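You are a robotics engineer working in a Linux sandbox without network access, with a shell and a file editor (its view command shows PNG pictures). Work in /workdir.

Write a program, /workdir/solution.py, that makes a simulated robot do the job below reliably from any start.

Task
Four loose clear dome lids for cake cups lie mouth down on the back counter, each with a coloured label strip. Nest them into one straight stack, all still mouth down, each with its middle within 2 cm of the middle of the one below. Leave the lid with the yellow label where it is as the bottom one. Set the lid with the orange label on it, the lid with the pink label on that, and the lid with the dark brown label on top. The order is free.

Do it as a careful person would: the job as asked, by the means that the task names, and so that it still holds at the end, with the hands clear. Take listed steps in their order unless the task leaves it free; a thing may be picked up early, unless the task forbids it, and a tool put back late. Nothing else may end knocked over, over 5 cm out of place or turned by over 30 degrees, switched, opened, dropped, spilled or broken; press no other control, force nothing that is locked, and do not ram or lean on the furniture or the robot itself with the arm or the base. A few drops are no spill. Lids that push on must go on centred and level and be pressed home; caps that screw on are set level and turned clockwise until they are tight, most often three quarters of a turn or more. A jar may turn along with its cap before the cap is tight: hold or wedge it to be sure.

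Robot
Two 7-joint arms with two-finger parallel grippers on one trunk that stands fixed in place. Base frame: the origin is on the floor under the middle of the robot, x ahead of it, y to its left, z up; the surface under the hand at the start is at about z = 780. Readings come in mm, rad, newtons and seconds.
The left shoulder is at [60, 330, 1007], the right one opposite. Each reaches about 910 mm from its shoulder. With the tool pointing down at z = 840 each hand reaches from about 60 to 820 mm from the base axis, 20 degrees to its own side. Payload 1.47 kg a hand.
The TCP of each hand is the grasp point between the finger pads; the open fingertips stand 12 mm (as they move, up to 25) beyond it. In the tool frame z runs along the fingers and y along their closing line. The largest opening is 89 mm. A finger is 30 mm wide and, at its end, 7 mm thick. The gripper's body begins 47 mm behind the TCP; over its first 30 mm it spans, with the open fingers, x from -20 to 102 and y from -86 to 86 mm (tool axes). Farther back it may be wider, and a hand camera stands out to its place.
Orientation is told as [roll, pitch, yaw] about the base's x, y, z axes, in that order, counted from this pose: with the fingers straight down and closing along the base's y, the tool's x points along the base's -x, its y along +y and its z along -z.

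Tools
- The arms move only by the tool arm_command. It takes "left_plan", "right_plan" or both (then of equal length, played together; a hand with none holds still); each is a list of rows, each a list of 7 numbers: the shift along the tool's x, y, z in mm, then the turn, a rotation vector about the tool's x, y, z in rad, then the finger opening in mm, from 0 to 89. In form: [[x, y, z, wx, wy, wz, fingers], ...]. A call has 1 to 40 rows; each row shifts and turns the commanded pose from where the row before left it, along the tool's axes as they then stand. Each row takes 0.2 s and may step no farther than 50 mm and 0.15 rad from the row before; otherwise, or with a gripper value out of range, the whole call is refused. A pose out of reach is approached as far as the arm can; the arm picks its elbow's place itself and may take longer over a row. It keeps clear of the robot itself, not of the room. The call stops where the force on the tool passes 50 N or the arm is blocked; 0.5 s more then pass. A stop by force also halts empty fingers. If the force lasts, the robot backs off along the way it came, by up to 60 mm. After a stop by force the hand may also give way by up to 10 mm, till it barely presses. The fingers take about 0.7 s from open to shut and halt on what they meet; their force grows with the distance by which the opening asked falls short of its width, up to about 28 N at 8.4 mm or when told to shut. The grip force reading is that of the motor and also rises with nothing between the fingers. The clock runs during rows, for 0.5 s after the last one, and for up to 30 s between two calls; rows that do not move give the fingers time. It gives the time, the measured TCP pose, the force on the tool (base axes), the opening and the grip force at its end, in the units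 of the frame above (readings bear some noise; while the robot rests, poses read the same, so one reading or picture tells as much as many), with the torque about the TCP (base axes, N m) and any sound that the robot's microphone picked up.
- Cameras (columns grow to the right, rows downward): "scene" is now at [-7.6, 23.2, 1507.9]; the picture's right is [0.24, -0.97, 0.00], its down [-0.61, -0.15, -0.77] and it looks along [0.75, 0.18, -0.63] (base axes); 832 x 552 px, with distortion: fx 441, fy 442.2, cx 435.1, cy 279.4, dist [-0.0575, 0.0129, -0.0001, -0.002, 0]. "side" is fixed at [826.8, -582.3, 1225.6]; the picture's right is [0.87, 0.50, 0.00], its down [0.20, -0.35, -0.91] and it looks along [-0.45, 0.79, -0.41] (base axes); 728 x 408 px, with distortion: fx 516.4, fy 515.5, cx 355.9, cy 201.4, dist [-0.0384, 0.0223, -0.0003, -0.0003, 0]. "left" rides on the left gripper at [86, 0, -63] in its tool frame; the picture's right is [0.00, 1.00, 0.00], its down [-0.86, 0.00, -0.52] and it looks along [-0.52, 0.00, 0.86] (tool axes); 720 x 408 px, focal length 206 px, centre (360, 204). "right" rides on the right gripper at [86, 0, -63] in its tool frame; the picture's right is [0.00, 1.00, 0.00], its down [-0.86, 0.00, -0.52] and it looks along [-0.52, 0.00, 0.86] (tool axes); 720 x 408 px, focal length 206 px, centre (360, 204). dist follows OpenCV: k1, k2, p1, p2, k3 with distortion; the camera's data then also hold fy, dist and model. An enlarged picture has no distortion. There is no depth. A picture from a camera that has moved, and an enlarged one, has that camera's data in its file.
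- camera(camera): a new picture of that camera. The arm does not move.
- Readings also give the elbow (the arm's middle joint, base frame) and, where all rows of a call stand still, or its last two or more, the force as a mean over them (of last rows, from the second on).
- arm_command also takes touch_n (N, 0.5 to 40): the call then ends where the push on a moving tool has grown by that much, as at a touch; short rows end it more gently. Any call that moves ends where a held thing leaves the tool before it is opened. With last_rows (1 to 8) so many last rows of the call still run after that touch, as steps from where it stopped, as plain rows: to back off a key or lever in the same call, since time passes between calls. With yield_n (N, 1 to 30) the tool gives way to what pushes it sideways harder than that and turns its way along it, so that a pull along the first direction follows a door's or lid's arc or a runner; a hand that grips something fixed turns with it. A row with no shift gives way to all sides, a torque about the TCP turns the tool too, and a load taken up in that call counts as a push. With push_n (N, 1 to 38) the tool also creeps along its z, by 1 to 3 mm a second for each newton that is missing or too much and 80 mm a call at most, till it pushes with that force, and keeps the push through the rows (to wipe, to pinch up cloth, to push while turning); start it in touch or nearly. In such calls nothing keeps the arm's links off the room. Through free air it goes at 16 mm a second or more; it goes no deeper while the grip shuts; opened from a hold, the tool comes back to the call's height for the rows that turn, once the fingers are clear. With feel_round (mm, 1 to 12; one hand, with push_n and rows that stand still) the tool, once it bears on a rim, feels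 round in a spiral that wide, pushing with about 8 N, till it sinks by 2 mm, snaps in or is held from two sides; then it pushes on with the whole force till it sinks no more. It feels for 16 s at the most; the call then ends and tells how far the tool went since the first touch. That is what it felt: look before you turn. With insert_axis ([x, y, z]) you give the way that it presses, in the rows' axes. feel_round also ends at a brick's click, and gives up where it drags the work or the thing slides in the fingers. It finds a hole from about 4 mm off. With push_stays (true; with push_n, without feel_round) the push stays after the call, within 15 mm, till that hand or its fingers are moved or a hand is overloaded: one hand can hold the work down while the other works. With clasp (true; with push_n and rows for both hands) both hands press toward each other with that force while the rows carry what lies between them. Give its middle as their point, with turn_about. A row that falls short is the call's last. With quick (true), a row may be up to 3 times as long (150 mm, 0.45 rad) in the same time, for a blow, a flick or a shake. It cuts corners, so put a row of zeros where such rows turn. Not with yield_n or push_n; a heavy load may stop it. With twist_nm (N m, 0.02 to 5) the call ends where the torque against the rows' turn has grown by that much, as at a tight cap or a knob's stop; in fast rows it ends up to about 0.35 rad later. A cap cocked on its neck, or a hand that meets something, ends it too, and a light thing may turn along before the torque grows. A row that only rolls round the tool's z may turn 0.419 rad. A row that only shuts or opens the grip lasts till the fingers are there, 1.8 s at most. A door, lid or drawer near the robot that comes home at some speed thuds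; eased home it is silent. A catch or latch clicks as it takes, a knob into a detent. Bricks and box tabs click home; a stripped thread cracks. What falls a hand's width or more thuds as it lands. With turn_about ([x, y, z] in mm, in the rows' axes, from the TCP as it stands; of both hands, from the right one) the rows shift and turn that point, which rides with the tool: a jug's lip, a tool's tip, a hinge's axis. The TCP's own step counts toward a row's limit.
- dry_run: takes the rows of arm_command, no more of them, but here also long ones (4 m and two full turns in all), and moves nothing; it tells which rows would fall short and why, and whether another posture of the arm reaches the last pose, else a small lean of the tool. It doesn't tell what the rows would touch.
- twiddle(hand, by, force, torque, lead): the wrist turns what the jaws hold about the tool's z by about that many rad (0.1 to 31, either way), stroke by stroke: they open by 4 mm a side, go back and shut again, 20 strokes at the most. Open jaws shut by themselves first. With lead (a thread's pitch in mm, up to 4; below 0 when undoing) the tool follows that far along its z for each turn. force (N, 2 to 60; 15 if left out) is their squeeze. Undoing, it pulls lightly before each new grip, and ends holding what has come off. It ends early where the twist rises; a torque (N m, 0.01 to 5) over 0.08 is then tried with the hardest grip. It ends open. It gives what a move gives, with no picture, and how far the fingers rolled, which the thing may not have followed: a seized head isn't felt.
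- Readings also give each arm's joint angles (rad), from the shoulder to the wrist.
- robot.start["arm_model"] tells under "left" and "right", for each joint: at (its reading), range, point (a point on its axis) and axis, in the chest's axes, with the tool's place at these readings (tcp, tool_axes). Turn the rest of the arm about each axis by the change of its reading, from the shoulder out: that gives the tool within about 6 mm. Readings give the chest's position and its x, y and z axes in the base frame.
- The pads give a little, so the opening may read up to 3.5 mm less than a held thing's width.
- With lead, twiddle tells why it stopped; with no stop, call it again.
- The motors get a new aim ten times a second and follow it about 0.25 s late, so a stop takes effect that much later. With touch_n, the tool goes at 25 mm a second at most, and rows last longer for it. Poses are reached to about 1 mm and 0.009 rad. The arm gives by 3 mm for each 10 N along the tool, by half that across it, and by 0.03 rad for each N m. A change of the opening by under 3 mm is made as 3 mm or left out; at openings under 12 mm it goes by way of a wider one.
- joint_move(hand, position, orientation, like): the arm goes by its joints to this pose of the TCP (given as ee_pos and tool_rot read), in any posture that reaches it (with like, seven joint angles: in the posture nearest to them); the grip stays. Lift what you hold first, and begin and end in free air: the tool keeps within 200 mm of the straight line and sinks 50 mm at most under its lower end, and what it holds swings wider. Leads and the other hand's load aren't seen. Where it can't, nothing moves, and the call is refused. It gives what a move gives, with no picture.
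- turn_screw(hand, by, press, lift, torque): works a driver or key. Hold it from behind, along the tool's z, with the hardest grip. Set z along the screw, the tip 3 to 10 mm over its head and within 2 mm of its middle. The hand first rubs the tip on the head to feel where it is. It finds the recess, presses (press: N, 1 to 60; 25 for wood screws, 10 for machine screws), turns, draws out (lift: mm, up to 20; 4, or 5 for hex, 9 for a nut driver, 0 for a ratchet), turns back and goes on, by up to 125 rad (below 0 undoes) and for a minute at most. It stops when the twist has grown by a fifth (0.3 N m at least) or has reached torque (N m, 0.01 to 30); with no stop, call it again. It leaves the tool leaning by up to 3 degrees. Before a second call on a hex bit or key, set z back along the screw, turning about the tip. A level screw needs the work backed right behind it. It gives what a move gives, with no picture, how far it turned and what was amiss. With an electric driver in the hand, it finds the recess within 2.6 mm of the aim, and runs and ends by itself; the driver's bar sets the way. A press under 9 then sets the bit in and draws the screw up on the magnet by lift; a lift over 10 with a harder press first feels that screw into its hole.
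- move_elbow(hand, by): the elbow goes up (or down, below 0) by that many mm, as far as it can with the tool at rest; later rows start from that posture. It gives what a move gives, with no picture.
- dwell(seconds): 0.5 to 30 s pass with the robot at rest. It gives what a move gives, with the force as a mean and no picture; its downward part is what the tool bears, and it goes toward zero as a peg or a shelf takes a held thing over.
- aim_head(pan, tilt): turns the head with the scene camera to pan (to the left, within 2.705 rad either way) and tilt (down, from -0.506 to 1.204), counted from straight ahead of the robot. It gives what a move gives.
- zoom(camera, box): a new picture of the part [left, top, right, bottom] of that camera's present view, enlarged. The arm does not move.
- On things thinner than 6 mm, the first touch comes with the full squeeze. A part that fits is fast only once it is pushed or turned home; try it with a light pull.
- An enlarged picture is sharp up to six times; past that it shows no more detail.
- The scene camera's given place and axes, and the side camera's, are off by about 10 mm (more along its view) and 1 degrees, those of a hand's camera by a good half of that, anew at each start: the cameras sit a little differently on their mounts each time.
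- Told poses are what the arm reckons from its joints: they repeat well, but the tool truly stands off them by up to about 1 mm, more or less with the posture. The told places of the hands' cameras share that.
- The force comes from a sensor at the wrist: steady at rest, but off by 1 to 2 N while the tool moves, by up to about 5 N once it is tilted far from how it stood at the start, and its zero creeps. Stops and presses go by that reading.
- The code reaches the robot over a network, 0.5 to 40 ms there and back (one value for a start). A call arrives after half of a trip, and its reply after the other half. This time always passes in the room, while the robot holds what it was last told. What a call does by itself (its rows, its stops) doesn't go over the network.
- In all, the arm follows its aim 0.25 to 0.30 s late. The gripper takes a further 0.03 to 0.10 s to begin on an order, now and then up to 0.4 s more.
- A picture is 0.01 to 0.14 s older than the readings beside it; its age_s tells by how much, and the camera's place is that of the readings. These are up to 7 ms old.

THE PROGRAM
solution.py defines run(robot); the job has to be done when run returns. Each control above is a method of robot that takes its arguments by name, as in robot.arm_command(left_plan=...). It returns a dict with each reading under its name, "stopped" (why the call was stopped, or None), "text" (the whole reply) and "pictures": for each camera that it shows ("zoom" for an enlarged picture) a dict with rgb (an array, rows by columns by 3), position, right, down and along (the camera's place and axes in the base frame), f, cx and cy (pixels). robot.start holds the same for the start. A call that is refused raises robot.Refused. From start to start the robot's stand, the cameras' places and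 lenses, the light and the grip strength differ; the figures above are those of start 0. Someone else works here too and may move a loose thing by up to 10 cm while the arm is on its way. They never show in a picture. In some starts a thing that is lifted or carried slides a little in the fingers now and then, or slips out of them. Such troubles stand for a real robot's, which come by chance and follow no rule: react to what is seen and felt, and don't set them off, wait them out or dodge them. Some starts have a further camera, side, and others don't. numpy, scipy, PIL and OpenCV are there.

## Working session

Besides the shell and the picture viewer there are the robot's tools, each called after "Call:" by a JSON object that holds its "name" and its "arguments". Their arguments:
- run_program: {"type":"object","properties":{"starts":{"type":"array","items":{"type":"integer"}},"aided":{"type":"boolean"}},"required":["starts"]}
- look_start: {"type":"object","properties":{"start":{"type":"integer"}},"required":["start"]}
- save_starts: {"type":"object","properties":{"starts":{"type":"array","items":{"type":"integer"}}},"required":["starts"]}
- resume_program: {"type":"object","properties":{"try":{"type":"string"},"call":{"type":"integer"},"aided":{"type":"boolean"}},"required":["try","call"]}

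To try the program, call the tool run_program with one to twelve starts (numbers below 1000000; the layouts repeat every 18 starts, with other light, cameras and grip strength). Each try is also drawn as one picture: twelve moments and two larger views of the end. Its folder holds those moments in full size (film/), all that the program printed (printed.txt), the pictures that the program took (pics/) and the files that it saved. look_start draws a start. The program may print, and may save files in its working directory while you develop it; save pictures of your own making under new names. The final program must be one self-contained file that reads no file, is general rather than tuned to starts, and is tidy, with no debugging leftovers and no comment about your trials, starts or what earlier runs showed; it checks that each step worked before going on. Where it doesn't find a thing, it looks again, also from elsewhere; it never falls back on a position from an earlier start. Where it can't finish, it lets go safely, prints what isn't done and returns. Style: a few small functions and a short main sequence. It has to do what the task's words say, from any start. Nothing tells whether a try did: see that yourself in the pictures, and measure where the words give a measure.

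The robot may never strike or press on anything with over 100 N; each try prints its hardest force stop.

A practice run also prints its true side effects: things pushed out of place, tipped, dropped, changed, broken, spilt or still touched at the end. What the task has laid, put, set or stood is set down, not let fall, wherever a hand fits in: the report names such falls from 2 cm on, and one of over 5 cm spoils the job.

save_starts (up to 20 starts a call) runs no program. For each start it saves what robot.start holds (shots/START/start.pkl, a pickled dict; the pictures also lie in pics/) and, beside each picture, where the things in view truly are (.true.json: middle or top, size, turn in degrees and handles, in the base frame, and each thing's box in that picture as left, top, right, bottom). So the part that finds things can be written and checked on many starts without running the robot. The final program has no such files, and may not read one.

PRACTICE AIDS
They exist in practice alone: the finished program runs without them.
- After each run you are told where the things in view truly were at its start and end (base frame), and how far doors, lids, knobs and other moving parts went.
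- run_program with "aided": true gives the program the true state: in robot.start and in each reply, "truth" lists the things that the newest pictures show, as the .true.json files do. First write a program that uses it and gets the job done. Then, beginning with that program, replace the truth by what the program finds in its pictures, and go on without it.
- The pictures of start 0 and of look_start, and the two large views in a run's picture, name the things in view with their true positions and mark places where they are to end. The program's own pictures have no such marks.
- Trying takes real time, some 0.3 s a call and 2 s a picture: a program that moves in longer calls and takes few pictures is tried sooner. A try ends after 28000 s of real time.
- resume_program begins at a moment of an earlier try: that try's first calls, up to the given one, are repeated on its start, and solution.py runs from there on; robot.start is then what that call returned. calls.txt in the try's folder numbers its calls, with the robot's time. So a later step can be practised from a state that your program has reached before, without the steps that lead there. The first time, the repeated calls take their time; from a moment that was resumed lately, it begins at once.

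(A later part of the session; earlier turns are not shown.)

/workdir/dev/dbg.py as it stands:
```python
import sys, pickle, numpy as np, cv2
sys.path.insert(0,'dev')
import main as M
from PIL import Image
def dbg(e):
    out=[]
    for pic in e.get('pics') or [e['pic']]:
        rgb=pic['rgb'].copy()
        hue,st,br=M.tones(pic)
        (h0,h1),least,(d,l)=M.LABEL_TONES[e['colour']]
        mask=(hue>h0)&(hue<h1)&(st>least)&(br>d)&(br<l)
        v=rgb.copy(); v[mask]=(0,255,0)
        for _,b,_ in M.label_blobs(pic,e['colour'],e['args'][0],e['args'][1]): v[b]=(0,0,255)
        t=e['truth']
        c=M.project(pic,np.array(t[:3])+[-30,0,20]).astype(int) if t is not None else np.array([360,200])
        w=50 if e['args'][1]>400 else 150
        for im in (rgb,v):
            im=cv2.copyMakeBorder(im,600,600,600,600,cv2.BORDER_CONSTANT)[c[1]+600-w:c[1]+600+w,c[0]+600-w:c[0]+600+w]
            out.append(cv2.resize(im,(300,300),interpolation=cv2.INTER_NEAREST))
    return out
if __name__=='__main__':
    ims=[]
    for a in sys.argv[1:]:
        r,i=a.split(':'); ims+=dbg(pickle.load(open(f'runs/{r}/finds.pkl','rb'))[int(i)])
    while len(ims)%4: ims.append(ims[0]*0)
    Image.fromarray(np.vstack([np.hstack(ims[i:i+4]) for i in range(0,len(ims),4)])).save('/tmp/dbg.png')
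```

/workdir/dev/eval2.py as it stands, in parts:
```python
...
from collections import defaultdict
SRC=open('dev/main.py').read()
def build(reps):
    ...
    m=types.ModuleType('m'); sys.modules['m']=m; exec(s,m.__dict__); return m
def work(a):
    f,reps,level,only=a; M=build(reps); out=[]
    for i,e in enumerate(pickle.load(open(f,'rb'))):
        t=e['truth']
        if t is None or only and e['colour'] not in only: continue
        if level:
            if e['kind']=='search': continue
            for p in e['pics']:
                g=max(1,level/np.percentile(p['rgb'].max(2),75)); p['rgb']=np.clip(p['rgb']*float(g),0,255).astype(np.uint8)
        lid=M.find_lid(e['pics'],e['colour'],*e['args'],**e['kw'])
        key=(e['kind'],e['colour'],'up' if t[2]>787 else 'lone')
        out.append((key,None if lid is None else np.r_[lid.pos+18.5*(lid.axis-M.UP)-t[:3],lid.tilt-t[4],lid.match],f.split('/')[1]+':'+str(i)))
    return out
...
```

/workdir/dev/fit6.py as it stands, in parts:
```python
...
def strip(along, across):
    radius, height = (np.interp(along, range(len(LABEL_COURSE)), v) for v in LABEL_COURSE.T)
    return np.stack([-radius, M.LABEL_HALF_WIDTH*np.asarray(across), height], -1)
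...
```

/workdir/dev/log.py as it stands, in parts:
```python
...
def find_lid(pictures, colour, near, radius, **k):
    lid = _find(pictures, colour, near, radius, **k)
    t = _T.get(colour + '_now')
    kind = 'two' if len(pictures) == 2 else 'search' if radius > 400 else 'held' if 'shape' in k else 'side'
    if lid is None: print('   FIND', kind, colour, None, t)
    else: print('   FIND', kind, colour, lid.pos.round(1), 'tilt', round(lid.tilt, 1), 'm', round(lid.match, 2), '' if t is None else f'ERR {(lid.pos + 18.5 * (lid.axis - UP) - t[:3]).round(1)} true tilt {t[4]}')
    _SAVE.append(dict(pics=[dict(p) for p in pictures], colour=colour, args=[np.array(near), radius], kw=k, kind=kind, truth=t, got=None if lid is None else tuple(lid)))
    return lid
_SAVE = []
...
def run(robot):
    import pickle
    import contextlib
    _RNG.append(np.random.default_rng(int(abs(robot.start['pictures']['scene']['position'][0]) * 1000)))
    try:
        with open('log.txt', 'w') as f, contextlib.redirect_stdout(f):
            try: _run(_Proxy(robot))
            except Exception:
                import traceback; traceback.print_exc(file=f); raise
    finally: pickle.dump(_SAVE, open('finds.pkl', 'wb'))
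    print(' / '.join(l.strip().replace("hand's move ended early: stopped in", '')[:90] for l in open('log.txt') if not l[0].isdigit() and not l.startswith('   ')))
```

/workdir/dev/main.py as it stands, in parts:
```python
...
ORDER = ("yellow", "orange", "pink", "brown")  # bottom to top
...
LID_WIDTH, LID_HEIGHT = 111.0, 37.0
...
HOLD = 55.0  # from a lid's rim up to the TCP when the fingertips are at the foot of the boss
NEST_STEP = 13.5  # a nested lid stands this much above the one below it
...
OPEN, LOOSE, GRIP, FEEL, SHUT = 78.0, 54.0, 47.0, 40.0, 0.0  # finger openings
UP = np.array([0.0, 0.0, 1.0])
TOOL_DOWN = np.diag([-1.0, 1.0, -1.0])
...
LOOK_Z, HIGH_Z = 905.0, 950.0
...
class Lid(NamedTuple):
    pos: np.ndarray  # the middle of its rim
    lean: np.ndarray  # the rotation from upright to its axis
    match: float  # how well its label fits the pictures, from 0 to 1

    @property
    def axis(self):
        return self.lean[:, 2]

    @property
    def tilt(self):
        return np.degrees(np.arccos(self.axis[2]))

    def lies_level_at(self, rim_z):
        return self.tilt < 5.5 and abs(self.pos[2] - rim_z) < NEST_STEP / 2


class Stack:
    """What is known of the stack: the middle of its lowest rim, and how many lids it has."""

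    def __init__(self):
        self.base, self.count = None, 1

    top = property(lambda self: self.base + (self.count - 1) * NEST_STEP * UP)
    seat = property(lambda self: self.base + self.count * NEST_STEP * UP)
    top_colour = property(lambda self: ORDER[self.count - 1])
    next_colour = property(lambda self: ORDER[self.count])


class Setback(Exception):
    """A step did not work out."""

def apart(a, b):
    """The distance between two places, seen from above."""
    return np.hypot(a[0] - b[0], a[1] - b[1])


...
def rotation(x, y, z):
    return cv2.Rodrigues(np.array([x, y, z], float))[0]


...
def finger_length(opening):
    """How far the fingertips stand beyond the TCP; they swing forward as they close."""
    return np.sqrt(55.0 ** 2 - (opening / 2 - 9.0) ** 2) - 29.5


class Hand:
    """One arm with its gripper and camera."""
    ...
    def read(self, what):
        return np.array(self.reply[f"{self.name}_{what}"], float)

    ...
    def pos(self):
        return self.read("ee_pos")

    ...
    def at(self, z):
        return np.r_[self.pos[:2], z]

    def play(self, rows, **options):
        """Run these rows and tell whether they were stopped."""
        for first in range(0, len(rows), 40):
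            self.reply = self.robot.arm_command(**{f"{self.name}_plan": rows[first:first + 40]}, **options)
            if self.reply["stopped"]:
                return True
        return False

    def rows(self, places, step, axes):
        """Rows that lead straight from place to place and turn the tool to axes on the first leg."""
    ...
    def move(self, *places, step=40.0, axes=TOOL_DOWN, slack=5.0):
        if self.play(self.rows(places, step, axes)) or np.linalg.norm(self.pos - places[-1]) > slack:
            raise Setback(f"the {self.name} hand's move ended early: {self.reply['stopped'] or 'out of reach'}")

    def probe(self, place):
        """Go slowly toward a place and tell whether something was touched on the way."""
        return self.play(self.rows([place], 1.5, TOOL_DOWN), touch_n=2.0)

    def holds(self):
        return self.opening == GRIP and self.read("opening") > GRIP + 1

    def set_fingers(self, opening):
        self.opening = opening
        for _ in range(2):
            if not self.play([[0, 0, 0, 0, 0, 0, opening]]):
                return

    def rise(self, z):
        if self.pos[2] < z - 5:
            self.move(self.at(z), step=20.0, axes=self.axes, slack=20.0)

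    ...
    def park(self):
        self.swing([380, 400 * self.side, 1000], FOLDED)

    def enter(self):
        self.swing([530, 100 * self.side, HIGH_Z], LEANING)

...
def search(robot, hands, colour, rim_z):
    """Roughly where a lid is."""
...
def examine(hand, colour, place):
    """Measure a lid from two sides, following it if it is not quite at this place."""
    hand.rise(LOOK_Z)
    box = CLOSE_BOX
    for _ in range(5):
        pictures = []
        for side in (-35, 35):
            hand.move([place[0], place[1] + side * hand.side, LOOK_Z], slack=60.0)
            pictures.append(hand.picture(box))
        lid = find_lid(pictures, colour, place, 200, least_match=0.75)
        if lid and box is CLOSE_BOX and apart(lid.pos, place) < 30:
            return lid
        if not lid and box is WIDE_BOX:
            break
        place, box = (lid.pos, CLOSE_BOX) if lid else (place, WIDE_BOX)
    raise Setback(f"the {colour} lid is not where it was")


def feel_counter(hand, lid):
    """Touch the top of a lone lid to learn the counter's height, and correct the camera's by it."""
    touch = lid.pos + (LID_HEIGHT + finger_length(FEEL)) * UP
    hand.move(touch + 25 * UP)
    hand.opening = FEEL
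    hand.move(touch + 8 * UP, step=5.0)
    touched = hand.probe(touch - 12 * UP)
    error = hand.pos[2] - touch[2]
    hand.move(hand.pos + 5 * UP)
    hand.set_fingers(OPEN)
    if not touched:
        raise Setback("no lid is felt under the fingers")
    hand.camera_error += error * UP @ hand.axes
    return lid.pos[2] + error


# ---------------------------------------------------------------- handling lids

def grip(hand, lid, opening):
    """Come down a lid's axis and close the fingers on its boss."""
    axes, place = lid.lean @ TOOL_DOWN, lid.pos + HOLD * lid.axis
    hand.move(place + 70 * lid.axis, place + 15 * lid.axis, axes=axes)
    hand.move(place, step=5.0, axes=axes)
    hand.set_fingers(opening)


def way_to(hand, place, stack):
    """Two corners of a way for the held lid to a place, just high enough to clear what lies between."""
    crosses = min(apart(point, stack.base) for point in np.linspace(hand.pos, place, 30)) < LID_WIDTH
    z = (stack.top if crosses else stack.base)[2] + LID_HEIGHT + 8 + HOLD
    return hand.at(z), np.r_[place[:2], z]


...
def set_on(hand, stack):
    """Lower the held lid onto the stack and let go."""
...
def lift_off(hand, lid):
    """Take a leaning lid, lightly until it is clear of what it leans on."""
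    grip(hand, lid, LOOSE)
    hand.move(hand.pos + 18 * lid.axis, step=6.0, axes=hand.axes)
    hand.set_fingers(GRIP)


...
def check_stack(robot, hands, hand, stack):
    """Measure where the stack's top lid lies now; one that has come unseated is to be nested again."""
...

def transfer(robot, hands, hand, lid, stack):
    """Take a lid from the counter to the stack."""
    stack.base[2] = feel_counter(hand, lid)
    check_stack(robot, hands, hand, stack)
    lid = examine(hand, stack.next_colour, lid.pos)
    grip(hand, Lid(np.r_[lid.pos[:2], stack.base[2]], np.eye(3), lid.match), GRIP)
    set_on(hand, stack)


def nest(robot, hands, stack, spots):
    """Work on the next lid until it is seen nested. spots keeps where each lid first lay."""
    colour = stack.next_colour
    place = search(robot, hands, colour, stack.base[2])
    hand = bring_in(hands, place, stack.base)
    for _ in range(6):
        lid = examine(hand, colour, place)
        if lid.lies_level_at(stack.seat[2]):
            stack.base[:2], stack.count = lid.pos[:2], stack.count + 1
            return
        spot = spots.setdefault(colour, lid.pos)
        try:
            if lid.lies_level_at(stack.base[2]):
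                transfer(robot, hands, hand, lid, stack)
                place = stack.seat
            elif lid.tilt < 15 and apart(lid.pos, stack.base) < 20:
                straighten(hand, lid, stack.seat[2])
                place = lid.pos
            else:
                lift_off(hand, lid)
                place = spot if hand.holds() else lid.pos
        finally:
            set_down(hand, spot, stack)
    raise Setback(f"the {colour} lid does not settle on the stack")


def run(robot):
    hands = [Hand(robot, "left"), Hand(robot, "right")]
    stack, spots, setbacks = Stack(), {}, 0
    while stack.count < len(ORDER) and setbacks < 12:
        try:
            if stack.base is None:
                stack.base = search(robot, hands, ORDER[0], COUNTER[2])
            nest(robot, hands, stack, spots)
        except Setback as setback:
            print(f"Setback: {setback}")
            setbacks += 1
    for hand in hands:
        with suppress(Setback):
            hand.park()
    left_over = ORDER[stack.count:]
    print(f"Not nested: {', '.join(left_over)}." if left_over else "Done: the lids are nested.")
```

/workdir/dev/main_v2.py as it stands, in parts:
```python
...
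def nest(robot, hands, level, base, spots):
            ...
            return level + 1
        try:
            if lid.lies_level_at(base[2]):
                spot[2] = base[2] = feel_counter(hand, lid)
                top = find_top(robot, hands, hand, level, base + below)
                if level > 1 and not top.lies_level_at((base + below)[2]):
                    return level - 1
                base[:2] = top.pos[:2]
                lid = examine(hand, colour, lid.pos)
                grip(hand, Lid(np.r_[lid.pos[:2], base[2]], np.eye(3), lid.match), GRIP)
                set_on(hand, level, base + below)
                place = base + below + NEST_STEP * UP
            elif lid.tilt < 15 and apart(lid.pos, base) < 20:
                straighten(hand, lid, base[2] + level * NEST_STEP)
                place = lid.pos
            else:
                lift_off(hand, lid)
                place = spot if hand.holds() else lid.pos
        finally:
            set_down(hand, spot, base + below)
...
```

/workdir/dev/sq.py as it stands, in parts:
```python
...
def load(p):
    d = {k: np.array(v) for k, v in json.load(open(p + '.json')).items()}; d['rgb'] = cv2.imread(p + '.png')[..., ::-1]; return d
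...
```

```bash
cd /workdir; python3 - <<'E'
s=open('dev/main.py').read()
def rep(a,b):
    global s
    assert s.count(a)==1,(s.count(a),a)
    s=s.replace(a,b)
rep('''    def lies_level_at(self, rim_z):
        return self.tilt < 5.5 and abs(self.pos[2] - rim_z) < NEST_STEP / 2
''','''    @property
    def level(self):
        return self.tilt < 5.5

    def lies_level_at(self, rim_z):
        return self.level and abs(self.pos[2] - rim_z) < 0.7 * NEST_STEP
''')
rep('''            hand.move([place[0], place[1] + side * hand.side, LOOK_Z], slack=60.0)
''','''            view = [place[0], place[1] + side * hand.side, LOOK_Z]
            hand.move(view, view, view, slack=60.0)  # the repeats let the arm come to rest
''')
rep('self.read("opening") > GRIP + 1','self.read("opening") > GRIP + 0.7')
i=s.index('def feel_counter('); j=s.index('# ---------------------------------------------------------------- handling lids')
s=s[:i]+'''def feel_height(hand, lid):
    """Touch the top of a lone lid to learn the height of its rim, and so of the counter."""
    touch = lid.pos + (LID_HEIGHT + finger_length(FEEL)) * UP
    hand.move(touch + 25 * UP)
    hand.opening = FEEL
    hand.move(touch + 8 * UP, step=5.0)
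    touched = hand.probe(touch - 10 * UP)
    rim_z = lid.pos[2] + hand.pos[2] - touch[2]
    hand.move(hand.pos + 5 * UP)
    hand.set_fingers(OPEN)
    if not touched:
        raise Setback("no lid is felt under the fingers")
    return rim_z


'''+s[j:]
i=s.index('def grip('); j=s.index('def way_to(')
s=s[:i]+'''def grip(hand, place, lean, opening):
    """Come down a lid's axis to a place and slowly close the fingers on its boss."""
    axes = lean @ TOOL_DOWN
    hand.move(place + 70 * lean[:, 2], place + 15 * lean[:, 2], axes=axes)
    hand.move(place, step=5.0, axes=axes)
    hand.play([[0, 0, 0, 0, 0, 0, width] for width in range(71, int(opening), -3)])
    hand.set_fingers(opening)


'''+s[j:]
rep('grip(hand, lid, LOOSE)','grip(hand, lid.pos + HOLD * lid.axis, lid.lean, LOOSE)')
i=s.index('def transfer('); j=s.index('def nest(')
s=s[:i]+'''def transfer(robot, hands, hand, lid, stack):
    """Take a lid from the counter to the stack."""
    colour = stack.next_colour
    check_stack(robot, hands, hand, stack)
    if stack.bears(lid):
        raise Setback(f"it is unclear how the {colour} lid lies on the stack")
    rim_z = feel_height(hand, examine(hand, colour, lid.pos))
    lid = examine(hand, colour, hand.at(rim_z))
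    grip(hand, np.r_[lid.pos[:2], rim_z + HOLD - 1.5], np.eye(3), GRIP)
    if not hand.holds():
        raise Setback(f"the fingers missed the {colour} lid")
    stack.base[2] = rim_z
    set_on(hand, stack)


'''+s[j:]
rep('''    next_colour = property(lambda self: ORDER[self.count])
''','''    next_colour = property(lambda self: ORDER[self.count])

    def bears(self, lid):
        return apart(lid.pos, self.base) < LID_WIDTH - 9
''')
rep("        if lid.lies_level_at(stack.seat[2]):","        if stack.bears(lid) and lid.lies_level_at(stack.seat[2]):")
rep("            if lid.lies_level_at(stack.base[2]):","            if lid.level:")
rep("        except Setback as setback:","        except (Setback, robot.Refused) as setback:")
# one look is enough: the grip follows the touch at once
rep('''    rim_z = feel_height(hand, examine(hand, colour, lid.pos))
    lid = examine(hand, colour, hand.at(rim_z))
    grip(hand, np.r_[lid.pos[:2], rim_z + HOLD - 1.5], np.eye(3), GRIP)
''','''    lid = examine(hand, colour, lid.pos)
    rim_z = feel_height(hand, lid)
    grip(hand, np.r_[lid.pos[:2], rim_z + HOLD - 1.5], TOOL_DOWN, GRIP)
''')
rep('''def grip(hand, place, lean, opening):
    """Come down a lid's axis to a place and slowly close the fingers on its boss."""
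    axes = lean @ TOOL_DOWN
    hand.move(place + 70 * lean[:, 2], place + 15 * lean[:, 2], axes=axes)
''','''def grip(hand, place, axes, opening):
    """From just over a lid, go down round its boss and slowly close the fingers."""
''')
rep('''    grip(hand, lid.pos + HOLD * lid.axis, lid.lean, LOOSE)
    hand.move(hand.pos + 18 * lid.axis, step=6.0, axes=hand.axes)
''','''    place, axes = lid.pos + HOLD * lid.axis, lid.lean @ TOOL_DOWN
    hand.move(place + 70 * lid.axis, place + 15 * lid.axis, axes=axes)
    grip(hand, place, axes, LOOSE)
    hand.move(place + 18 * lid.axis, step=6.0, axes=axes)
''')
open('dev/main.py','w').write(s)

l=open('dev/log.py').read()
l=l.replace("pics=[dict(p) for p in pictures]","pics=[dict(p, rgb=cv2.imencode('.png', p['rgb'])[1]) for p in pictures]").replace("pickle.dump(_SAVE,","pickle.dump(_SAVE[:48],")
open('dev/log.py','w').write(l)
e=open('dev/eval2.py').read()
e=e.replace("def work(a):","""def load(f):
    import cv2
    F=pickle.load(open(f,'rb'))
    for e in F:
        for p in e['pics']:
            if p['rgb'].ndim<3: p['rgb']=cv2.imdecode(p['rgb'],1)
    return F
def work(a):""").replace("enumerate(pickle.load(open(f,'rb')))","enumerate(load(f))")
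open('dev/eval2.py','w').write(e)
d=open('dev/dbg.py').read().replace("pickle.load(open(f'runs/{r}/finds.pkl','rb'))","load(f'runs/{r}/finds.pkl')").replace("import main as M","import main as M\nfrom eval2 import load")
open('dev/dbg.py','w').write(d)
E
cat > dev/stats.py <<'E'
import re,glob,sys,numpy as np
from collections import defaultdict
D=defaultdict(list)
for f in sorted(sum((glob.glob(f'runs/{a}*/log.txt') for a in sys.argv[1:]),[])):
    k=-1
    for l in open(f):
        if 'FIND' not in l: continue
        k+=1
        m=re.search(r'FIND (\w+) (\w+) \[(.*)\] tilt ([\d.]+) m ([\d.]+) ERR \[(.*)\] true tilt (\d+)',l)
        if not m: print('MISS',f[5:-8]+':'+str(k),l.strip()[:90]); continue
        e=[float(v) for v in m[6].split()]; z=float(m[3].split()[2])-e[2]
        D[m[1],m[2],'tilt' if int(m[7])>2 else 'up' if z>787 else 'lone'].append(e+[float(m[4])-int(m[7]),float(m[5])])
np.set_printoptions(precision=1,suppress=True,sign=' ',floatmode='fixed')
for k in sorted(D):
    v=np.array(D[k]); print(f'{" ".join(k):19s} n{len(v):3d} mean',v[:,:4].mean(0),'sd',v[:,:4].std(0),'max',abs(v[:,:4]).max(0),'m>=%.2f'%v[:,4].min())
E
cat dev/main.py dev/log.py > solution.py; python3 -c "import solution"
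```

```text
(no output)
```

Call:
{"name": "run_program", "arguments": {"starts": [10,75,24,6,40,43,68,16,4,58], "aided": true}}

```text
start 10: the program ran to its end; ended at 143 s after 125 calls; force stops 0; side effects: none; picture: runs/033_start10/film.png
truly, at the start (base frame, mm): carrot dome lid middle [490.0, 282.0, 798.0], turned -85.0 degrees; confetti dome lid middle [507.0, 83.0, 798.0], turned -85.0 degrees; strawberries and cream dome lid middle [525.0, -116.0, 798.0], turned -85.0 degrees; smores dome lid middle [648.0, 195.0, 798.0], turned -85.0 degrees; top back counter drawer middle [569.0, 420.0, 674.0], slid to 0.0 (shut 0.0, open 475.0); dotted jumbo gift mug middle [839.0, 302.0, 948.0], turned -120.0 degrees
truly, at the end (base frame, mm): carrot dome lid middle [507.0, 83.0, 812.0], turned -85.0 degrees; confetti dome lid middle [507.0, 83.0, 798.0], turned -85.0 degrees; strawberries and cream dome lid middle [507.0, 83.0, 825.0], turned -85.0 degrees; smores dome lid middle [507.0, 83.0, 839.0], turned -85.0 degrees; top back counter drawer middle [569.0, 420.0, 674.0], slid to 0.0 (shut 0.0, open 475.0); teacher gift box middle [757.0, -479.0, 842.0], turned -85.0 degrees
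truly, parts that move: top back counter drawer slides from 0 (shut) to 475 (open) mm: 0 at the start, 0 to 0 on the way, 0 at the end; upper middle back counter drawer slides from 0 (shut) to 475 (open) mm: 0 at the start, 0 to 0 on the way, 0 at the end; lower middle back counter drawer slides from 0 (shut) to 475 (open) mm: 0 at the start, 0 to 0 on the way, 0 at the end; left gift cupboard door turns from 0 (shut) to 94 (open) degrees: 0 at the start, 0 to 0 on the way, 0 at the end
> set_on / > set_on / > set_on / Done: the lids are nested.

start 75: the program ran to its end; ended at 137 s after 128 calls; force stops 0; side effects: none; picture: runs/033_start75/film.png
truly, at the start (base frame, mm): carrot dome lid middle [565.0, 259.0, 798.0], turned -91.0 degrees; confetti dome lid middle [563.0, 59.0, 798.0], turned -91.0 degrees; strawberries and cream dome lid middle [561.0, -141.0, 798.0], turned -91.0 degrees; smores dome lid middle [714.0, 157.0, 798.0], turned -91.0 degrees
truly, at the end (base frame, mm): carrot dome lid middle [563.0, 59.0, 812.0], turned -90.0 degrees; confetti dome lid middle [563.0, 59.0, 798.0], turned -90.0 degrees; strawberries and cream dome lid middle [563.0, 59.0, 825.0], turned -90.0 degrees; smores dome lid middle [563.0, 59.0, 839.0], turned -90.0 degrees; teacher gift box middle [757.0, -524.0, 842.0], turned -91.0 degrees; top back counter drawer middle [656.0, 389.0, 674.0], slid to 0.0 (shut 0.0, open 475.0)
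truly, parts that move: top back counter drawer slides from 0 (shut) to 475 (open) mm: 0 at the start, 0 to 0 on the way, 0 at the end; upper middle back counter drawer slides from 0 (shut) to 475 (open) mm: 0 at the start, 0 to 0 on the way, 0 at the end; lower middle back counter drawer slides from 0 (shut) to 475 (open) mm: 0 at the start, 0 to 0 on the way, 0 at the end; left gift cupboard door turns from 0 (shut) to 94 (open) degrees: 0 at the start, 0 to 0 on the way, 0 at the end
> set_on / > set_on / > set_on / Done: the lids are nested.

start 24: the program ran to its end; ended at 187 s after 164 calls; force stops 0; side effects: none; picture: runs/033_start24/film.png
truly, at the start (base frame, mm): carrot dome lid middle [553.0, 274.0, 798.0], turned -88.0 degrees; confetti dome lid middle [559.0, 74.0, 798.0], turned -88.0 degrees; strawberries and cream dome lid middle [565.0, -126.0, 798.0], turned -88.0 degrees; smores dome lid middle [706.0, 179.0, 798.0], turned -88.0 degrees; top back counter drawer middle [639.0, 408.0, 674.0], slid to 0.0 (shut 0.0, open 475.0)
truly, at the end (base frame, mm): carrot dome lid middle [559.0, 74.0, 812.0], turned -88.0 degrees; confetti dome lid middle [559.0, 74.0, 798.0], turned -88.0 degrees; strawberries and cream dome lid middle [559.0, 74.0, 825.0], turned -88.0 degrees; smores dome lid middle [559.0, 74.0, 839.0], turned -88.0 degrees; top back counter drawer middle [639.0, 408.0, 674.0], slid to 0.0 (shut 0.0, open 475.0); teacher gift box middle [777.0, -501.0, 842.0], turned -88.0 degrees
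truly, parts that move: top back counter drawer slides from 0 (shut) to 475 (open) mm: 0 at the start, 0 to 0 on the way, 0 at the end; upper middle back counter drawer slides from 0 (shut) to 475 (open) mm: 0 at the start, 0 to 0 on the way, 0 at the end; lower middle back counter drawer slides from 0 (shut) to 475 (open) mm: 0 at the start, 0 to 0 on the way, 0 at the end; left gift cupboard door turns from 0 (shut) to 94 (open) degrees: 0 at the start, 0 to 0 on the way, 0 at the end
> set_on / > set_on / Setback: the right  row 5 (right hand): the held thing left the tool; the commanded pose i / > set_on / > straighten / > set_on / Done: the lids are nested.

start 6: the program ran to its end; ended at 139 s after 138 calls; force stops 0; side effects: none; picture: runs/033_start6/film.png
truly, at the start (base frame, mm): carrot dome lid middle [553.0, 274.0, 798.0], turned -88.0 degrees; confetti dome lid middle [559.0, 74.0, 798.0], turned -88.0 degrees; strawberries and cream dome lid middle [565.0, -126.0, 798.0], turned -88.0 degrees; smores dome lid middle [706.0, 178.0, 798.0], turned -88.0 degrees; top back counter drawer middle [639.0, 407.0, 674.0], slid to 0.0 (shut 0.0, open 475.0); dotted jumbo gift mug middle [902.0, 274.0, 948.0], turned -123.0 degrees
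truly, at the end (base frame, mm): carrot dome lid middle [559.0, 73.0, 812.0], turned -88.0 degrees; confetti dome lid middle [559.0, 73.0, 798.0], turned -88.0 degrees; strawberries and cream dome lid middle [559.0, 73.0, 825.0], turned -88.0 degrees; smores dome lid middle [559.0, 73.0, 839.0], turned -88.0 degrees; top back counter drawer middle [639.0, 407.0, 674.0], slid to 0.0 (shut 0.0, open 475.0); teacher gift box middle [776.0, -501.0, 842.0], turned -88.0 degrees
truly, parts that move: top back counter drawer slides from 0 (shut) to 475 (open) mm: 0 at the start, 0 to 0 on the way, 0 at the end; upper middle back counter drawer slides from 0 (shut) to 475 (open) mm: 0 at the start, 0 to 0 on the way, 0 at the end; lower middle back counter drawer slides from 0 (shut) to 475 (open) mm: 0 at the start, 0 to 0 on the way, 0 at the end; left gift cupboard door turns from 0 (shut) to 94 (open) degrees: 0 at the start, 0 to 0 on the way, 0 at the end
> set_on / > set_on / > set_on / Done: the lids are nested.

start 40: the program ran to its end; ended at 137 s after 127 calls; force stops 0; side effects: none; picture: runs/033_start40/film.png
truly, at the start (base frame, mm): carrot dome lid middle [460.0, 219.0, 798.0], turned -85.0 degrees; confetti dome lid middle [477.0, 20.0, 798.0], turned -85.0 degrees; strawberries and cream dome lid middle [493.0, -180.0, 798.0], turned -85.0 degrees; smores dome lid middle [618.0, 132.0, 798.0], turned -85.0 degrees; dotted jumbo gift mug middle [809.0, 238.0, 948.0], turned -120.0 degrees; top back counter drawer middle [540.0, 357.0, 674.0], slid to 0.0 (shut 0.0, open 475.0); dotted jumbo gift mug middle [811.0, 403.0, 948.0], turned -70.0 degrees; dotted jumbo gift mug middle [836.0, -2.0, 948.0], turned -95.0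 degrees
truly, at the end (base frame, mm): carrot dome lid middle [477.0, 20.0, 812.0], turned -85.0 degrees; confetti dome lid middle [477.0, 20.0, 798.0], turned -85.0 degrees; strawberries and cream dome lid middle [477.0, 20.0, 825.0], turned -85.0 degrees; smores dome lid middle [477.0, 20.0, 839.0], turned -85.0 degrees; top back counter drawer middle [540.0, 357.0, 674.0], slid to 0.0 (shut 0.0, open 475.0); teacher gift box middle [723.0, -543.0, 842.0], turned -85.0 degrees; wide gift box middle [515.0, 770.0, 945.0], turned -81.0 degrees; dotted jumbo gift mug middle [811.0, 403.0, 948.0], turned -70.0 degrees
truly, parts that move: top back counter drawer slides from 0 (shut) to 475 (open) mm: 0 at the start, 0 to 0 on the way, 0 at the end; upper middle back counter drawer slides from 0 (shut) to 475 (open) mm: 0 at the start, 0 to 0 on the way, 0 at the end; lower middle back counter drawer slides from 0 (shut) to 475 (open) mm: 0 at the start, 0 to 0 on the way, 0 at the end; left gift cupboard door turns from 0 (shut) to 94 (open) degrees: 0 at the start, 0 to 0 on the way, 0 at the end
> set_on / > set_on / > set_on / Done: the lids are nested.

start 43: the program ran to its end; ended at 141 s after 125 calls; force stops 1, the hardest at 50 N; side effects: none; picture: runs/033_start43/film.png
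truly, at the start (base frame, mm): carrot dome lid middle [472.0, 223.0, 798.0], turned -85.0 degrees; confetti dome lid middle [491.0, 23.0, 798.0], turned -85.0 degrees; strawberries and cream dome lid middle [510.0, -176.0, 798.0], turned -85.0 degrees; smores dome lid middle [631.0, 137.0, 798.0], turned -85.0 degrees; top back counter drawer middle [550.0, 361.0, 674.0], slid to 0.0 (shut 0.0, open 475.0); dotted jumbo gift mug middle [821.0, 245.0, 948.0], turned -120.0 degrees; dotted jumbo gift mug middle [821.0, 411.0, 948.0], turned -70.0 degrees
truly, at the end (base frame, mm): carrot dome lid middle [491.0, 22.0, 812.0], turned -84.0 degrees; confetti dome lid middle [491.0, 22.0, 798.0], turned -84.0 degrees; strawberries and cream dome lid middle [491.0, 22.0, 825.0], turned -84.0 degrees; smores dome lid middle [491.0, 22.0, 839.0], turned -84.0 degrees; top back counter drawer middle [550.0, 361.0, 674.0], slid to 0.0 (shut 0.0, open 475.0); teacher gift box middle [744.0, -536.0, 842.0], turned -85.0 degrees; wide gift box middle [521.0, 774.0, 945.0], turned -81.0 degrees; dotted jumbo gift mug middle [821.0, 411.0, 948.0], turned -70.0 degrees
truly, parts that move: top back counter drawer slides from 0 (shut) to 475 (open) mm: 0 at the start, 0 to 0 on the way, 0 at the end; upper middle back counter drawer slides from 0 (shut) to 475 (open) mm: 0 at the start, 0 to 0 on the way, 0 at the end; lower middle back counter drawer slides from 0 (shut) to 475 (open) mm: 0 at the start, 0 to 0 on the way, 0 at the end; left gift cupboard door turns from 0 (shut) to 94 (open) degrees: 0 at the start, 0 to 0 on the way, 0 at the end
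> set_on / > set_on / > set_on / Done: the lids are nested.

start 68: the program ran to its end; ended at 273 s after 273 calls; force stops 0; side effects: none; picture: runs/033_start68/film.png
truly, at the start (base frame, mm): carrot dome lid middle [538.0, 207.0, 798.0], turned -90.0 degrees; confetti dome lid middle [537.0, 7.0, 798.0], turned -90.0 degrees; strawberries and cream dome lid middle [536.0, -193.0, 798.0], turned -90.0 degrees; smores dome lid middle [688.0, 107.0, 798.0], turned -90.0 degrees; top back counter drawer middle [629.0, 338.0, 674.0], slid to 0.0 (shut 0.0, open 475.0); dotted jumbo gift mug middle [887.0, 196.0, 948.0], turned -125.0 degrees
truly, at the end (base frame, mm): carrot dome lid middle [534.0, 3.0, 812.0], turned -97.0 degrees; confetti dome lid middle [534.0, 3.0, 798.0], turned -97.0 degrees; strawberries and cream dome lid middle [534.0, 3.0, 825.0], turned -97.0 degrees; smores dome lid middle [534.0, 3.0, 839.0], turned -97.0 degrees; top back counter drawer middle [629.0, 338.0, 674.0], slid to 0.0 (shut 0.0, open 475.0); teacher gift box middle [734.0, -575.0, 842.0], turned -90.0 degrees
truly, parts that move: top back counter drawer slides from 0 (shut) to 475 (open) mm: 0 at the start, 0 to 0 on the way, 0 at the end; upper middle back counter drawer slides from 0 (shut) to 475 (open) mm: 0 at the start, 0 to 0 on the way, 0 at the end; lower middle back counter drawer slides from 0 (shut) to 475 (open) mm: 0 at the start, 0 to 0 on the way, 0 at the end; left gift cupboard door turns from 0 (shut) to 94 (open) degrees: 0 at the start, 0 to 0 on the way, 0 at the end
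> set_on / Setback: the left  row 4 (left hand): the held thing left the tool; the commanded pose is  / > set_on / > lift_off / > set_on / Setback: the left  row 6 (left hand): the held thing left the tool; the commanded pose is  / > set_on / > set_on / > set_on / Done: the lids are nested.

start 16: the program ran to its end; ended at 142 s after 125 calls; force stops 0; side effects: none; picture: runs/033_start16/film.png
truly, at the start (base frame, mm): carrot dome lid middle [536.0, 205.0, 798.0], turned -91.0 degrees; confetti dome lid middle [534.0, 5.0, 798.0], turned -91.0 degrees; strawberries and cream dome lid middle [532.0, -195.0, 798.0], turned -91.0 degrees; smores dome lid middle [685.0, 104.0, 798.0], turned -91.0 degrees
truly, at the end (base frame, mm): carrot dome lid middle [534.0, 5.0, 812.0], turned -91.0 degrees; confetti dome lid middle [534.0, 5.0, 798.0], turned -91.0 degrees; strawberries and cream dome lid middle [534.0, 5.0, 825.0], turned -91.0 degrees; smores dome lid middle [534.0, 5.0, 839.0], turned -91.0 degrees; top back counter drawer middle [628.0, 335.0, 674.0], slid to 0.0 (shut 0.0, open 475.0); teacher gift box middle [729.0, -578.0, 842.0], turned -91.0 degrees
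truly, parts that move: top back counter drawer slides from 0 (shut) to 475 (open) mm: 0 at the start, 0 to 0 on the way, 0 at the end; upper middle back counter drawer slides from 0 (shut) to 475 (open) mm: 0 at the start, 0 to 0 on the way, 0 at the end; lower middle back counter drawer slides from 0 (shut) to 475 (open) mm: 0 at the start, 0 to 0 on the way, 0 at the end; left gift cupboard door turns from 0 (shut) to 94 (open) degrees: 0 at the start, 0 to 0 on the way, 0 at the end
> set_on / > set_on / > set_on / Done: the lids are nested.

start 4: the program ran to its end; ended at 137 s after 125 calls; force stops 0; side effects: none; picture: runs/033_start4/film.png
truly, at the start (base frame, mm): carrot dome lid middle [460.0, 219.0, 798.0], turned -85.0 degrees; confetti dome lid middle [477.0, 20.0, 798.0], turned -85.0 degrees; strawberries and cream dome lid middle [493.0, -180.0, 798.0], turned -85.0 degrees; smores dome lid middle [618.0, 132.0, 798.0], turned -85.0 degrees; dotted jumbo gift mug middle [809.0, 238.0, 948.0], turned -120.0 degrees; top back counter drawer middle [540.0, 357.0, 674.0], slid to 0.0 (shut 0.0, open 475.0)
truly, at the end (base frame, mm): carrot dome lid middle [477.0, 20.0, 812.0], turned -85.0 degrees; confetti dome lid middle [477.0, 20.0, 798.0], turned -85.0 degrees; strawberries and cream dome lid middle [477.0, 20.0, 825.0], turned -85.0 degrees; smores dome lid middle [477.0, 20.0, 839.0], turned -85.0 degrees; top back counter drawer middle [540.0, 357.0, 674.0], slid to 0.0 (shut 0.0, open 475.0); teacher gift box middle [723.0, -543.0, 842.0], turned -85.0 degrees; wide gift box middle [515.0, 770.0, 945.0], turned -81.0 degrees; dotted jumbo gift mug middle [811.0, 403.0, 948.0], turned -70.0 degrees
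truly, parts that move: top back counter drawer slides from 0 (shut) to 475 (open) mm: 0 at the start, 0 to 0 on the way, 0 at the end; upper middle back counter drawer slides from 0 (shut) to 475 (open) mm: 0 at the start, 0 to 0 on the way, 0 at the end; lower middle back counter drawer slides from 0 (shut) to 475 (open) mm: 0 at the start, 0 to 0 on the way, 0 at the end; left gift cupboard door turns from 0 (shut) to 94 (open) degrees: 0 at the start, 0 to 0 on the way, 0 at the end
> set_on / > set_on / > set_on / Done: the lids are nested.

start 58: the program ran to its end; ended at 138 s after 137 calls; force stops 0; side effects: none; picture: runs/033_start58/film.png
truly, at the start (base frame, mm): carrot dome lid middle [460.0, 219.0, 798.0], turned -85.0 degrees; confetti dome lid middle [477.0, 20.0, 798.0], turned -85.0 degrees; strawberries and cream dome lid middle [493.0, -180.0, 798.0], turned -85.0 degrees; smores dome lid middle [618.0, 132.0, 798.0], turned -85.0 degrees; dotted jumbo gift mug middle [809.0, 238.0, 948.0], turned -120.0 degrees; top back counter drawer middle [540.0, 357.0, 674.0], slid to 0.0 (shut 0.0, open 475.0); dotted jumbo gift mug middle [811.0, 403.0, 948.0], turned -70.0 degrees; dotted jumbo gift mug middle [867.0, -254.0, 948.0], turned -65.0 degrees; dotted jumbo gift mug middle [836.0, -2.0, 948.0], turned -95.0 degrees
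truly, at the end (base frame, mm): carrot dome lid middle [477.0, 19.0, 812.0], turned -85.0 degrees; confetti dome lid middle [477.0, 19.0, 798.0], turned -85.0 degrees; strawberries and cream dome lid middle [477.0, 19.0, 825.0], turned -85.0 degrees; smores dome lid middle [477.0, 19.0, 839.0], turned -85.0 degrees; top back counter drawer middle [540.0, 357.0, 674.0], slid to 0.0 (shut 0.0, open 475.0); teacher gift box middle [723.0, -543.0, 842.0], turned -85.0 degrees; wide gift box middle [515.0, 770.0, 945.0], turned -81.0 degrees; dotted jumbo gift mug middle [811.0, 403.0, 948.0], turned -70.0 degrees
truly, parts that move: top back counter drawer slides from 0 (shut) to 475 (open) mm: 0 at the start, 0 to 0 on the way, 0 at the end; upper middle back counter drawer slides from 0 (shut) to 475 (open) mm: 0 at the start, 0 to 0 on the way, 0 at the end; lower middle back counter drawer slides from 0 (shut) to 475 (open) mm: 0 at the start, 0 to 0 on the way, 0 at the end; left gift cupboard door turns from 0 (shut) to 94 (open) degrees: 0 at the start, 0 to 0 on the way, 0 at the end
> set_on / > set_on / > set_on / Done: the lids are nested.
```

```bash
cd /workdir; python3 dev/stats.py 033
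```

```text
MISS 033_start68:24 FIND search pink None (536.0, -193.0, 780.0, 0.0, 0)
MISS 033_start68:32 FIND search brown None (688.0, 107.0, 780.0, 0.0, 0)
held brown up       n 10 mean [ 0.7 -0.7 -1.3 -0.2] sd [ 0.5  0.8  0.8  0.5] max [ 1.6  2.6  2.4  0.9] m>=0.92
held orange up      n 12 mean [ 0.3 -0.8 -0.7 -0.4] sd [ 0.5  0.6  0.8  0.5] max [ 1.4  1.9  2.4  0.9] m>=0.93
held pink up        n 10 mean [-0.3  0.8  0.1 -0.6] sd [ 1.1  1.5  1.1  0.5] max [ 1.9  4.8  2.4  1.0] m>=0.95
search brown lone   n 10 mean [ 1.9 -3.6 -1.6  0.0] sd [ 11.4   7.7   2.2   0.0] max [ 24.8  13.9   5.6   0.0] m>=0.80
search orange lone  n 12 mean [ 4.5 -2.3 -0.3  0.0] sd [ 12.4   8.6   1.7   0.0] max [ 23.4  18.0   4.1   0.0] m>=0.85
search pink lone    n 11 mean [ 1.4 -6.5 -1.1  0.0] sd [ 8.5  6.9  3.4  0.0] max [ 14.6  17.2  10.4   0.1] m>=0.79
search yellow lone  n 10 mean [ 1.0 -3.7  0.3  0.0] sd [ 10.0   6.5   2.4   0.0] max [ 17.8  12.6   4.8   0.0] m>=0.84
side orange up      n 10 mean [-0.8 -2.6  0.6  0.1] sd [ 1.1  1.4  1.8  0.1] max [ 2.4  5.9  2.9  0.3] m>=0.94
side pink up        n 10 mean [-0.9  3.0  0.5  0.1] sd [ 1.4  1.0  1.0  0.3] max [ 3.3  4.9  2.0  0.8] m>=0.91
side yellow lone    n 12 mean [ 0.3  0.0 -0.6  0.1] sd [ 1.3  1.3  1.0  0.1] max [ 2.3  3.3  3.0  0.3] m>=0.89
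two brown lone      n 20 mean [ 0.6 -0.1 -1.5  0.6] sd [ 0.8  1.0  0.7  0.2] max [ 1.6  1.7  2.8  1.3] m>=0.95
two brown up        n 10 mean [ 0.1  0.1 -3.7  2.5] sd [ 0.7  0.8  0.5  0.5] max [ 1.3  1.5  4.4  3.4] m>=0.87
two orange lone     n 26 mean [ 0.9 -0.1 -1.6  0.7] sd [ 0.8  0.7  0.4  0.5] max [ 1.9  1.9  2.2  1.8] m>=0.96
two orange tilt     n  1 mean [ 1.0  1.0 -3.8  2.5] sd [ 0.0  0.0  0.0  0.0] max [ 1.0  1.0  3.8  2.5] m>=0.94
two orange up       n 21 mean [ 0.2 -0.0 -3.4  2.4] sd [ 0.9  1.1  1.0  0.7] max [ 2.5  2.1  5.8  3.8] m>=0.94
two pink lone       n 22 mean [ 0.4 -0.2 -1.3  1.0] sd [ 0.8  1.2  0.5  0.5] max [ 2.3  1.8  2.4  2.1] m>=0.95
two pink tilt       n  1 mean [ 0.1  0.0 -1.6  1.9] sd [ 0.0  0.0  0.0  0.0] max [ 0.1  0.0  1.6  1.9] m>=0.96
two pink up         n 20 mean [ 0.1 -0.2 -2.0  1.5] sd [ 0.9  0.9  0.7  0.6] max [ 2.2  1.9  3.4  2.6] m>=0.95
two yellow lone     n 13 mean [ 0.6  0.1 -1.1  0.9] sd [ 0.9  0.9  0.5  0.4] max [ 1.8  2.1  2.2  1.7] m>=0.96
```

```bash
cd /workdir; grep -B4 -A3 "passed its limit" runs/033_start43/log.txt | cut -c1-220; echo; grep -B22 -A22 "> lift_off" runs/033_start68/log.txt | grep -v zoom | cut -c1-220; echo;  grep -B22 -A6 "> straighten" runs/033_start24/log.txt | grep -v zoom| cut -c1-220; python3 dev/dbg.py 033_start68:24 033_start68:32
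```

```text
24 t24.9 arm_c l [473.0, 220.4, 840.4] op40.1 gf0.6 Fz0.5 stopped in row 6 (left hand): TOUCH 
25 t25.7 arm_c l [472.6, 220.5, 845.9] op40.1 gf0.1 Fz0.3  
26 t26.9 arm_c l [472.7, 220.5, 845.6] op78.0 gf0.1 Fz0.3  
27 t28.0 arm_c l [473.1, 221.3, 832.5] op78.0 gf0.2 Fz0.3  
28 t30.9 arm_c l [473.6, 220.6, 836.0] op51.1 gf8.5 Fz0.6 stopped in row 8 (left hand): the force on the tool passed its limit at 50 N (the readings orange:(472, 221, 781, 6, 0)
29 t31.9 arm_c l [474.4, 220.8, 836.2] op49.7 gf10.9 Fz0.7  
> set_on
30 t34.3 arm_c l [490.9, 144.9, 878.0] op49.7 gf10.7 Fz0.3  orange:(490, 145, 822, 6, 0)

75 t68.4 arm_c l [538.5, 110.0, 834.4] op51.7 gf6.2 Fz5.2  orange:(536, 111, 781, -24, 0)
76 t69.4 arm_c l [538.6, 110.3, 834.7] op50.0 gf12.0 Fz5.7  
> set_on
77 t70.6 arm_c l [538.4, 120.7, 876.9] op50.3 gf13.4 Fz0.0  orange:(535, 122, 822, -22, 0)
   FIND held orange [534.9 120.1 822.4] tilt 0.0 m 0.96 ERR [-0.1 -1.9  0.4] true tilt 0
   FIND side yellow [537.8  -0.8 779.5] tilt 0.1 m 0.95 ERR [ 0.8  0.2 -0.5] true tilt 0
82 t73.0 arm_c l [541.5, 0.2, 868.3] op49.3 gf8.1 Fz0.3  orange:(539, 2, 814, -23, 0)
83 t74.4 arm_c l [541.8, 0.2, 862.6] op49.3 gf8.2 Fz0.2  orange:(539, 1, 808, -23, 1)
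84 t75.4 arm_c l [542.0, 0.3, 862.6] op53.7 gf0.1 Fz0.1  orange:(544, 3, 800, -19, 9)
85 t77.1 arm_c l [542.0, 0.4, 856.5] op53.7 gf0.1 Fz0.1 stopped in row 5 (left hand): TOUCH orange:(547, 4, 798, -15, 12)
86 t78.0 arm_c l [542.0, 0.4, 856.5] op77.5 gf0.1 Fz0.0  orange:(546, 5, 797, -11, 13)
87 t78.8 arm_c l [542.1, 0.4, 856.6] op77.5 gf0.1 Fz0.1  
88 t80.0 arm_c l [542.3, 0.2, 905.5] op77.5 gf0.0 Fz0.1  
89 t81.2 arm_c l [537.9, -35.3, 904.4] op77.5 gf0.0 Fz0.3  
91 t82.6 arm_c l [538.2, 34.9, 904.9] op77.5 gf0.0 Fz0.0  
   FIND two orange [542.3   4.6 793.8] tilt 15.5 m 0.94 ERR [ 1.   1.  -3.8] true tilt 13
> lift_off
93 t84.5 arm_c l [560.6, 9.2, 862.3] op77.5 gf0.1 Fz0.1  
94 t85.9 arm_c l [556.2, 8.9, 846.4] op77.5 gf0.0 Fz-0.2  
95 t88.5 arm_c l [557.6, 8.6, 849.1] op56.8 gf4.2 Fz5.3  orange:(546, 6, 796, -10, 15) yellow:(535, 1, 780, -8, 0)
96 t89.4 arm_c l [557.4, 8.7, 849.1] op56.8 gf7.8 Fz5.5  
97 t90.6 arm_c l [559.7, 10.6, 861.3] op54.7 gf2.9 Fz-0.5  orange:(548, 8, 808, -11, 14) yellow:(534, 3, 780, -7, 0)
98 t92.3 arm_c l [559.8, 10.6, 861.2] op49.3 gf6.3 Fz-0.3  
99 t95.0 arm_c l [539.8, 207.1, 878.3] op49.0 gf6.2 Fz-0.2  orange:(537, 207, 822, -16, 2)
100 t96.2 arm_c l [539.7, 205.7, 843.5] op49.0 gf6.2 Fz-0.2  orange:(538, 206, 787, -16, 2)
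101 t98.2 arm_c l [540.2, 207.0, 836.6] op49.0 gf5.8 Fz0.5 stopped in row 7 (left hand): TOUCH orange:(538, 207, 781, -17, 0)
102 t99.4 arm_c l [540.2, 206.9, 836.7] op77.5 gf0.1 Fz0.4  orange:(537, 220, 785, -17, 5)
103 t100.8 arm_c l [539.9, 206.1, 905.3] op77.2 gf0.1 Fz0.0  orange:(538, 216, 780, -17, 0)
104 t102.0 arm_c l [540.2, 171.2, 904.7] op77.5 gf0.1 Fz0.1  
106 t103.4 arm_c l [539.6, 242.0, 905.1] op77.5 gf0.1 Fz0.1  
   FIND two orange [539.7 217.  778.9] tilt 1.1 m 0.98 ERR [ 1.6  0.7 -1.1] true tilt 0
108 t106.1 arm_c l [539.1, -35.5, 905.8] op77.5 gf0.1 Fz0.1  
110 t107.6 arm_c l [538.2, 34.4, 905.0] op77.5 gf0.1 Fz0.1  
   FIND two yellow [535.5   3.9 779. ] tilt 1.1 m 0.97 ERR [ 1.5  0.5 -1. ] true tilt 0
112 t109.7 arm_c l [540.3, 182.2, 905.6] op77.5 gf0.0 Fz0.1  

95 t106.5 arm_c r [564.7, -137.2, 846.9] op78.5 gf0.0 Fz-0.1  
96 t107.6 arm_c r [564.9, -136.9, 833.9] op78.5 gf0.0 Fz0.0  
97 t110.2 arm_c r [566.2, -136.5, 836.7] op52.5 gf9.5 Fz5.4  
98 t111.2 arm_c r [566.1, -136.4, 837.0] op50.5 gf10.0 Fz5.0  
> set_on
99 t112.9 arm_c r [558.0, -46.7, 877.2] op50.0 gf8.8 Fz-0.1  pink:(557, -47, 821, 12, 1)
   FIND held pink [556.4 -45.7 822.4] tilt 0.1 m 0.97 ERR [-0.6  1.3  2.4] true tilt 1
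   FIND side orange [556.6  71.5 796.9] tilt 0.1 m 0.95 ERR [-2.4 -2.5  2.9] true tilt 0
102 t115.4 arm_c r [560.5, 74.2, 884.4] op50.0 gf8.9 Fz-0.2  pink:(559, 74, 828, 12, 1)
103 t116.9 arm_c r [560.4, 73.2, 877.0] op50.0 gf9.3 Fz-0.1  pink:(559, 73, 820, 12, 1)
104 t117.9 arm_c r [560.4, 73.2, 877.1] op54.5 gf0.0 Fz-0.1  pink:(562, 73, 812, 9, 5)
105 t119.4 arm_c r [560.3, 73.3, 871.0] op54.5 gf0.0 Fz0.2  pink:(562, 73, 810, 6, 5)
106 t120.4 arm_c r [560.5, 73.1, 870.9] op78.5 gf0.0 Fz0.1  
107 t121.1 arm_c r [560.5, 73.1, 871.0] op78.5 gf0.1 Fz0.1  
108 t122.2 arm_c r [560.3, 73.5, 904.7] op78.5 gf0.0 Fz-0.1  
109 t123.4 arm_c r [558.4, 110.1, 904.8] op78.5 gf0.1 Fz0.0  
111 t124.8 arm_c r [558.8, 38.9, 905.6] op78.5 gf0.2 Fz0.0  
   FIND two pink [559.8  73.1 808.5] tilt 6.9 m 0.96 ERR [ 0.1 -0.  -1.6] true tilt 5
> straighten
113 t126.4 arm_c r [558.7, 38.9, 905.4] op0.0 gf22.1 Fz0.0  
114 t127.7 arm_c r [550.7, 74.6, 887.4] op0.0 gf22.3 Fz0.2  
115 t129.6 arm_c r [550.1, 74.0, 878.0] op0.0 gf22.5 Fz0.2  
116 t133.6 arm_c r [525.6, 75.2, 869.6] op0.0 gf21.3 Fz0.0  pink:(559, 74, 807, 2, 0)
117 t134.5 arm_c r [526.1, 75.7, 903.9] op0.0 gf22.2 Fz-0.3  
118 t135.9 arm_c r [526.0, 74.7, 904.2] op77.5 gf0.1 Fz-0.3  
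```

View /tmp/dbg.png

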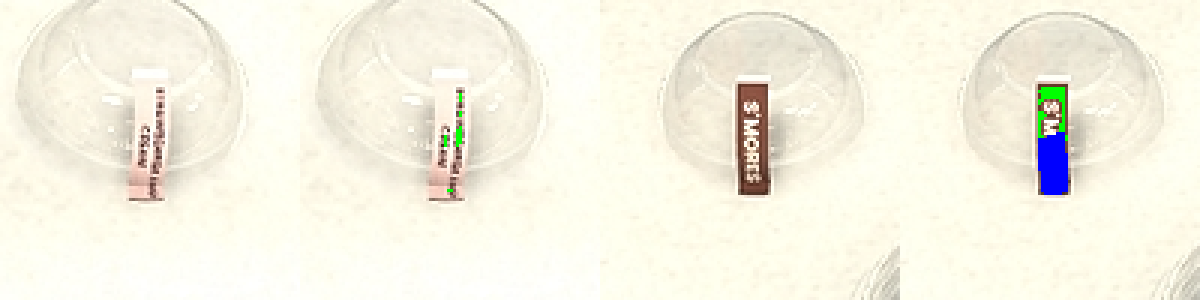

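```bash
cd /workdir; python3 - <<'E'
import pickle
s=pickle.load(open('shots/0/start.pkl','rb'))
for h in ('left','right'):
    m=s['arm_model'][h]
    print(h,[j['range'] for j in m['joints']] if 'joints' in m else m.keys())
E
cat > dev/t17.py <<'E'


def run(robot):
    hands = [Hand(robot, "left"), Hand(robot, "right")]
    for h in hands: h.park()
    for hand, places in zip(hands, ([(460, 300), (480, -30), (560, -10), (714, 150)], [(480, -260), (480, 0), (560, 90)])):
        hand.enter()
        for x, y in places:
            hand.move([x, y, LOOK_Z], slack=60); hand.move([x, y, 870], slack=60)
            out = [f"{hand.name} {x},{y} q{hand.read('joint angles').round(1)}"]
            for name, r in (('yaw+', (0, 0, .7)), ('yaw-', (0, 0, -.7)), ('away', (0, .5, 0)), ('near', (0, -.5, 0)), ('+y', (-.6, 0, 0)), ('-y', (.6, 0, 0))):
                t = robot.dry_run(**{f"{hand.name}_plan": hand.rows([hand.at(850)], 40, rotation(*r) @ TOOL_DOWN)})['text']
                out.append(f"    {name}: {t[:230]}".replace('\n', ' '))
            print('\n'.join(out))
            hand.rise(LOOK_Z)
        hand.park()
E
cat dev/main.py dev/t17.py > solution.py
```

```text
left dict_keys(['at', 'range', 'point', 'axis', 'slides', 'tcp', 'tool_axes'])
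right dict_keys(['at', 'range', 'point', 'axis', 'slides', 'tcp', 'tool_axes'])
```

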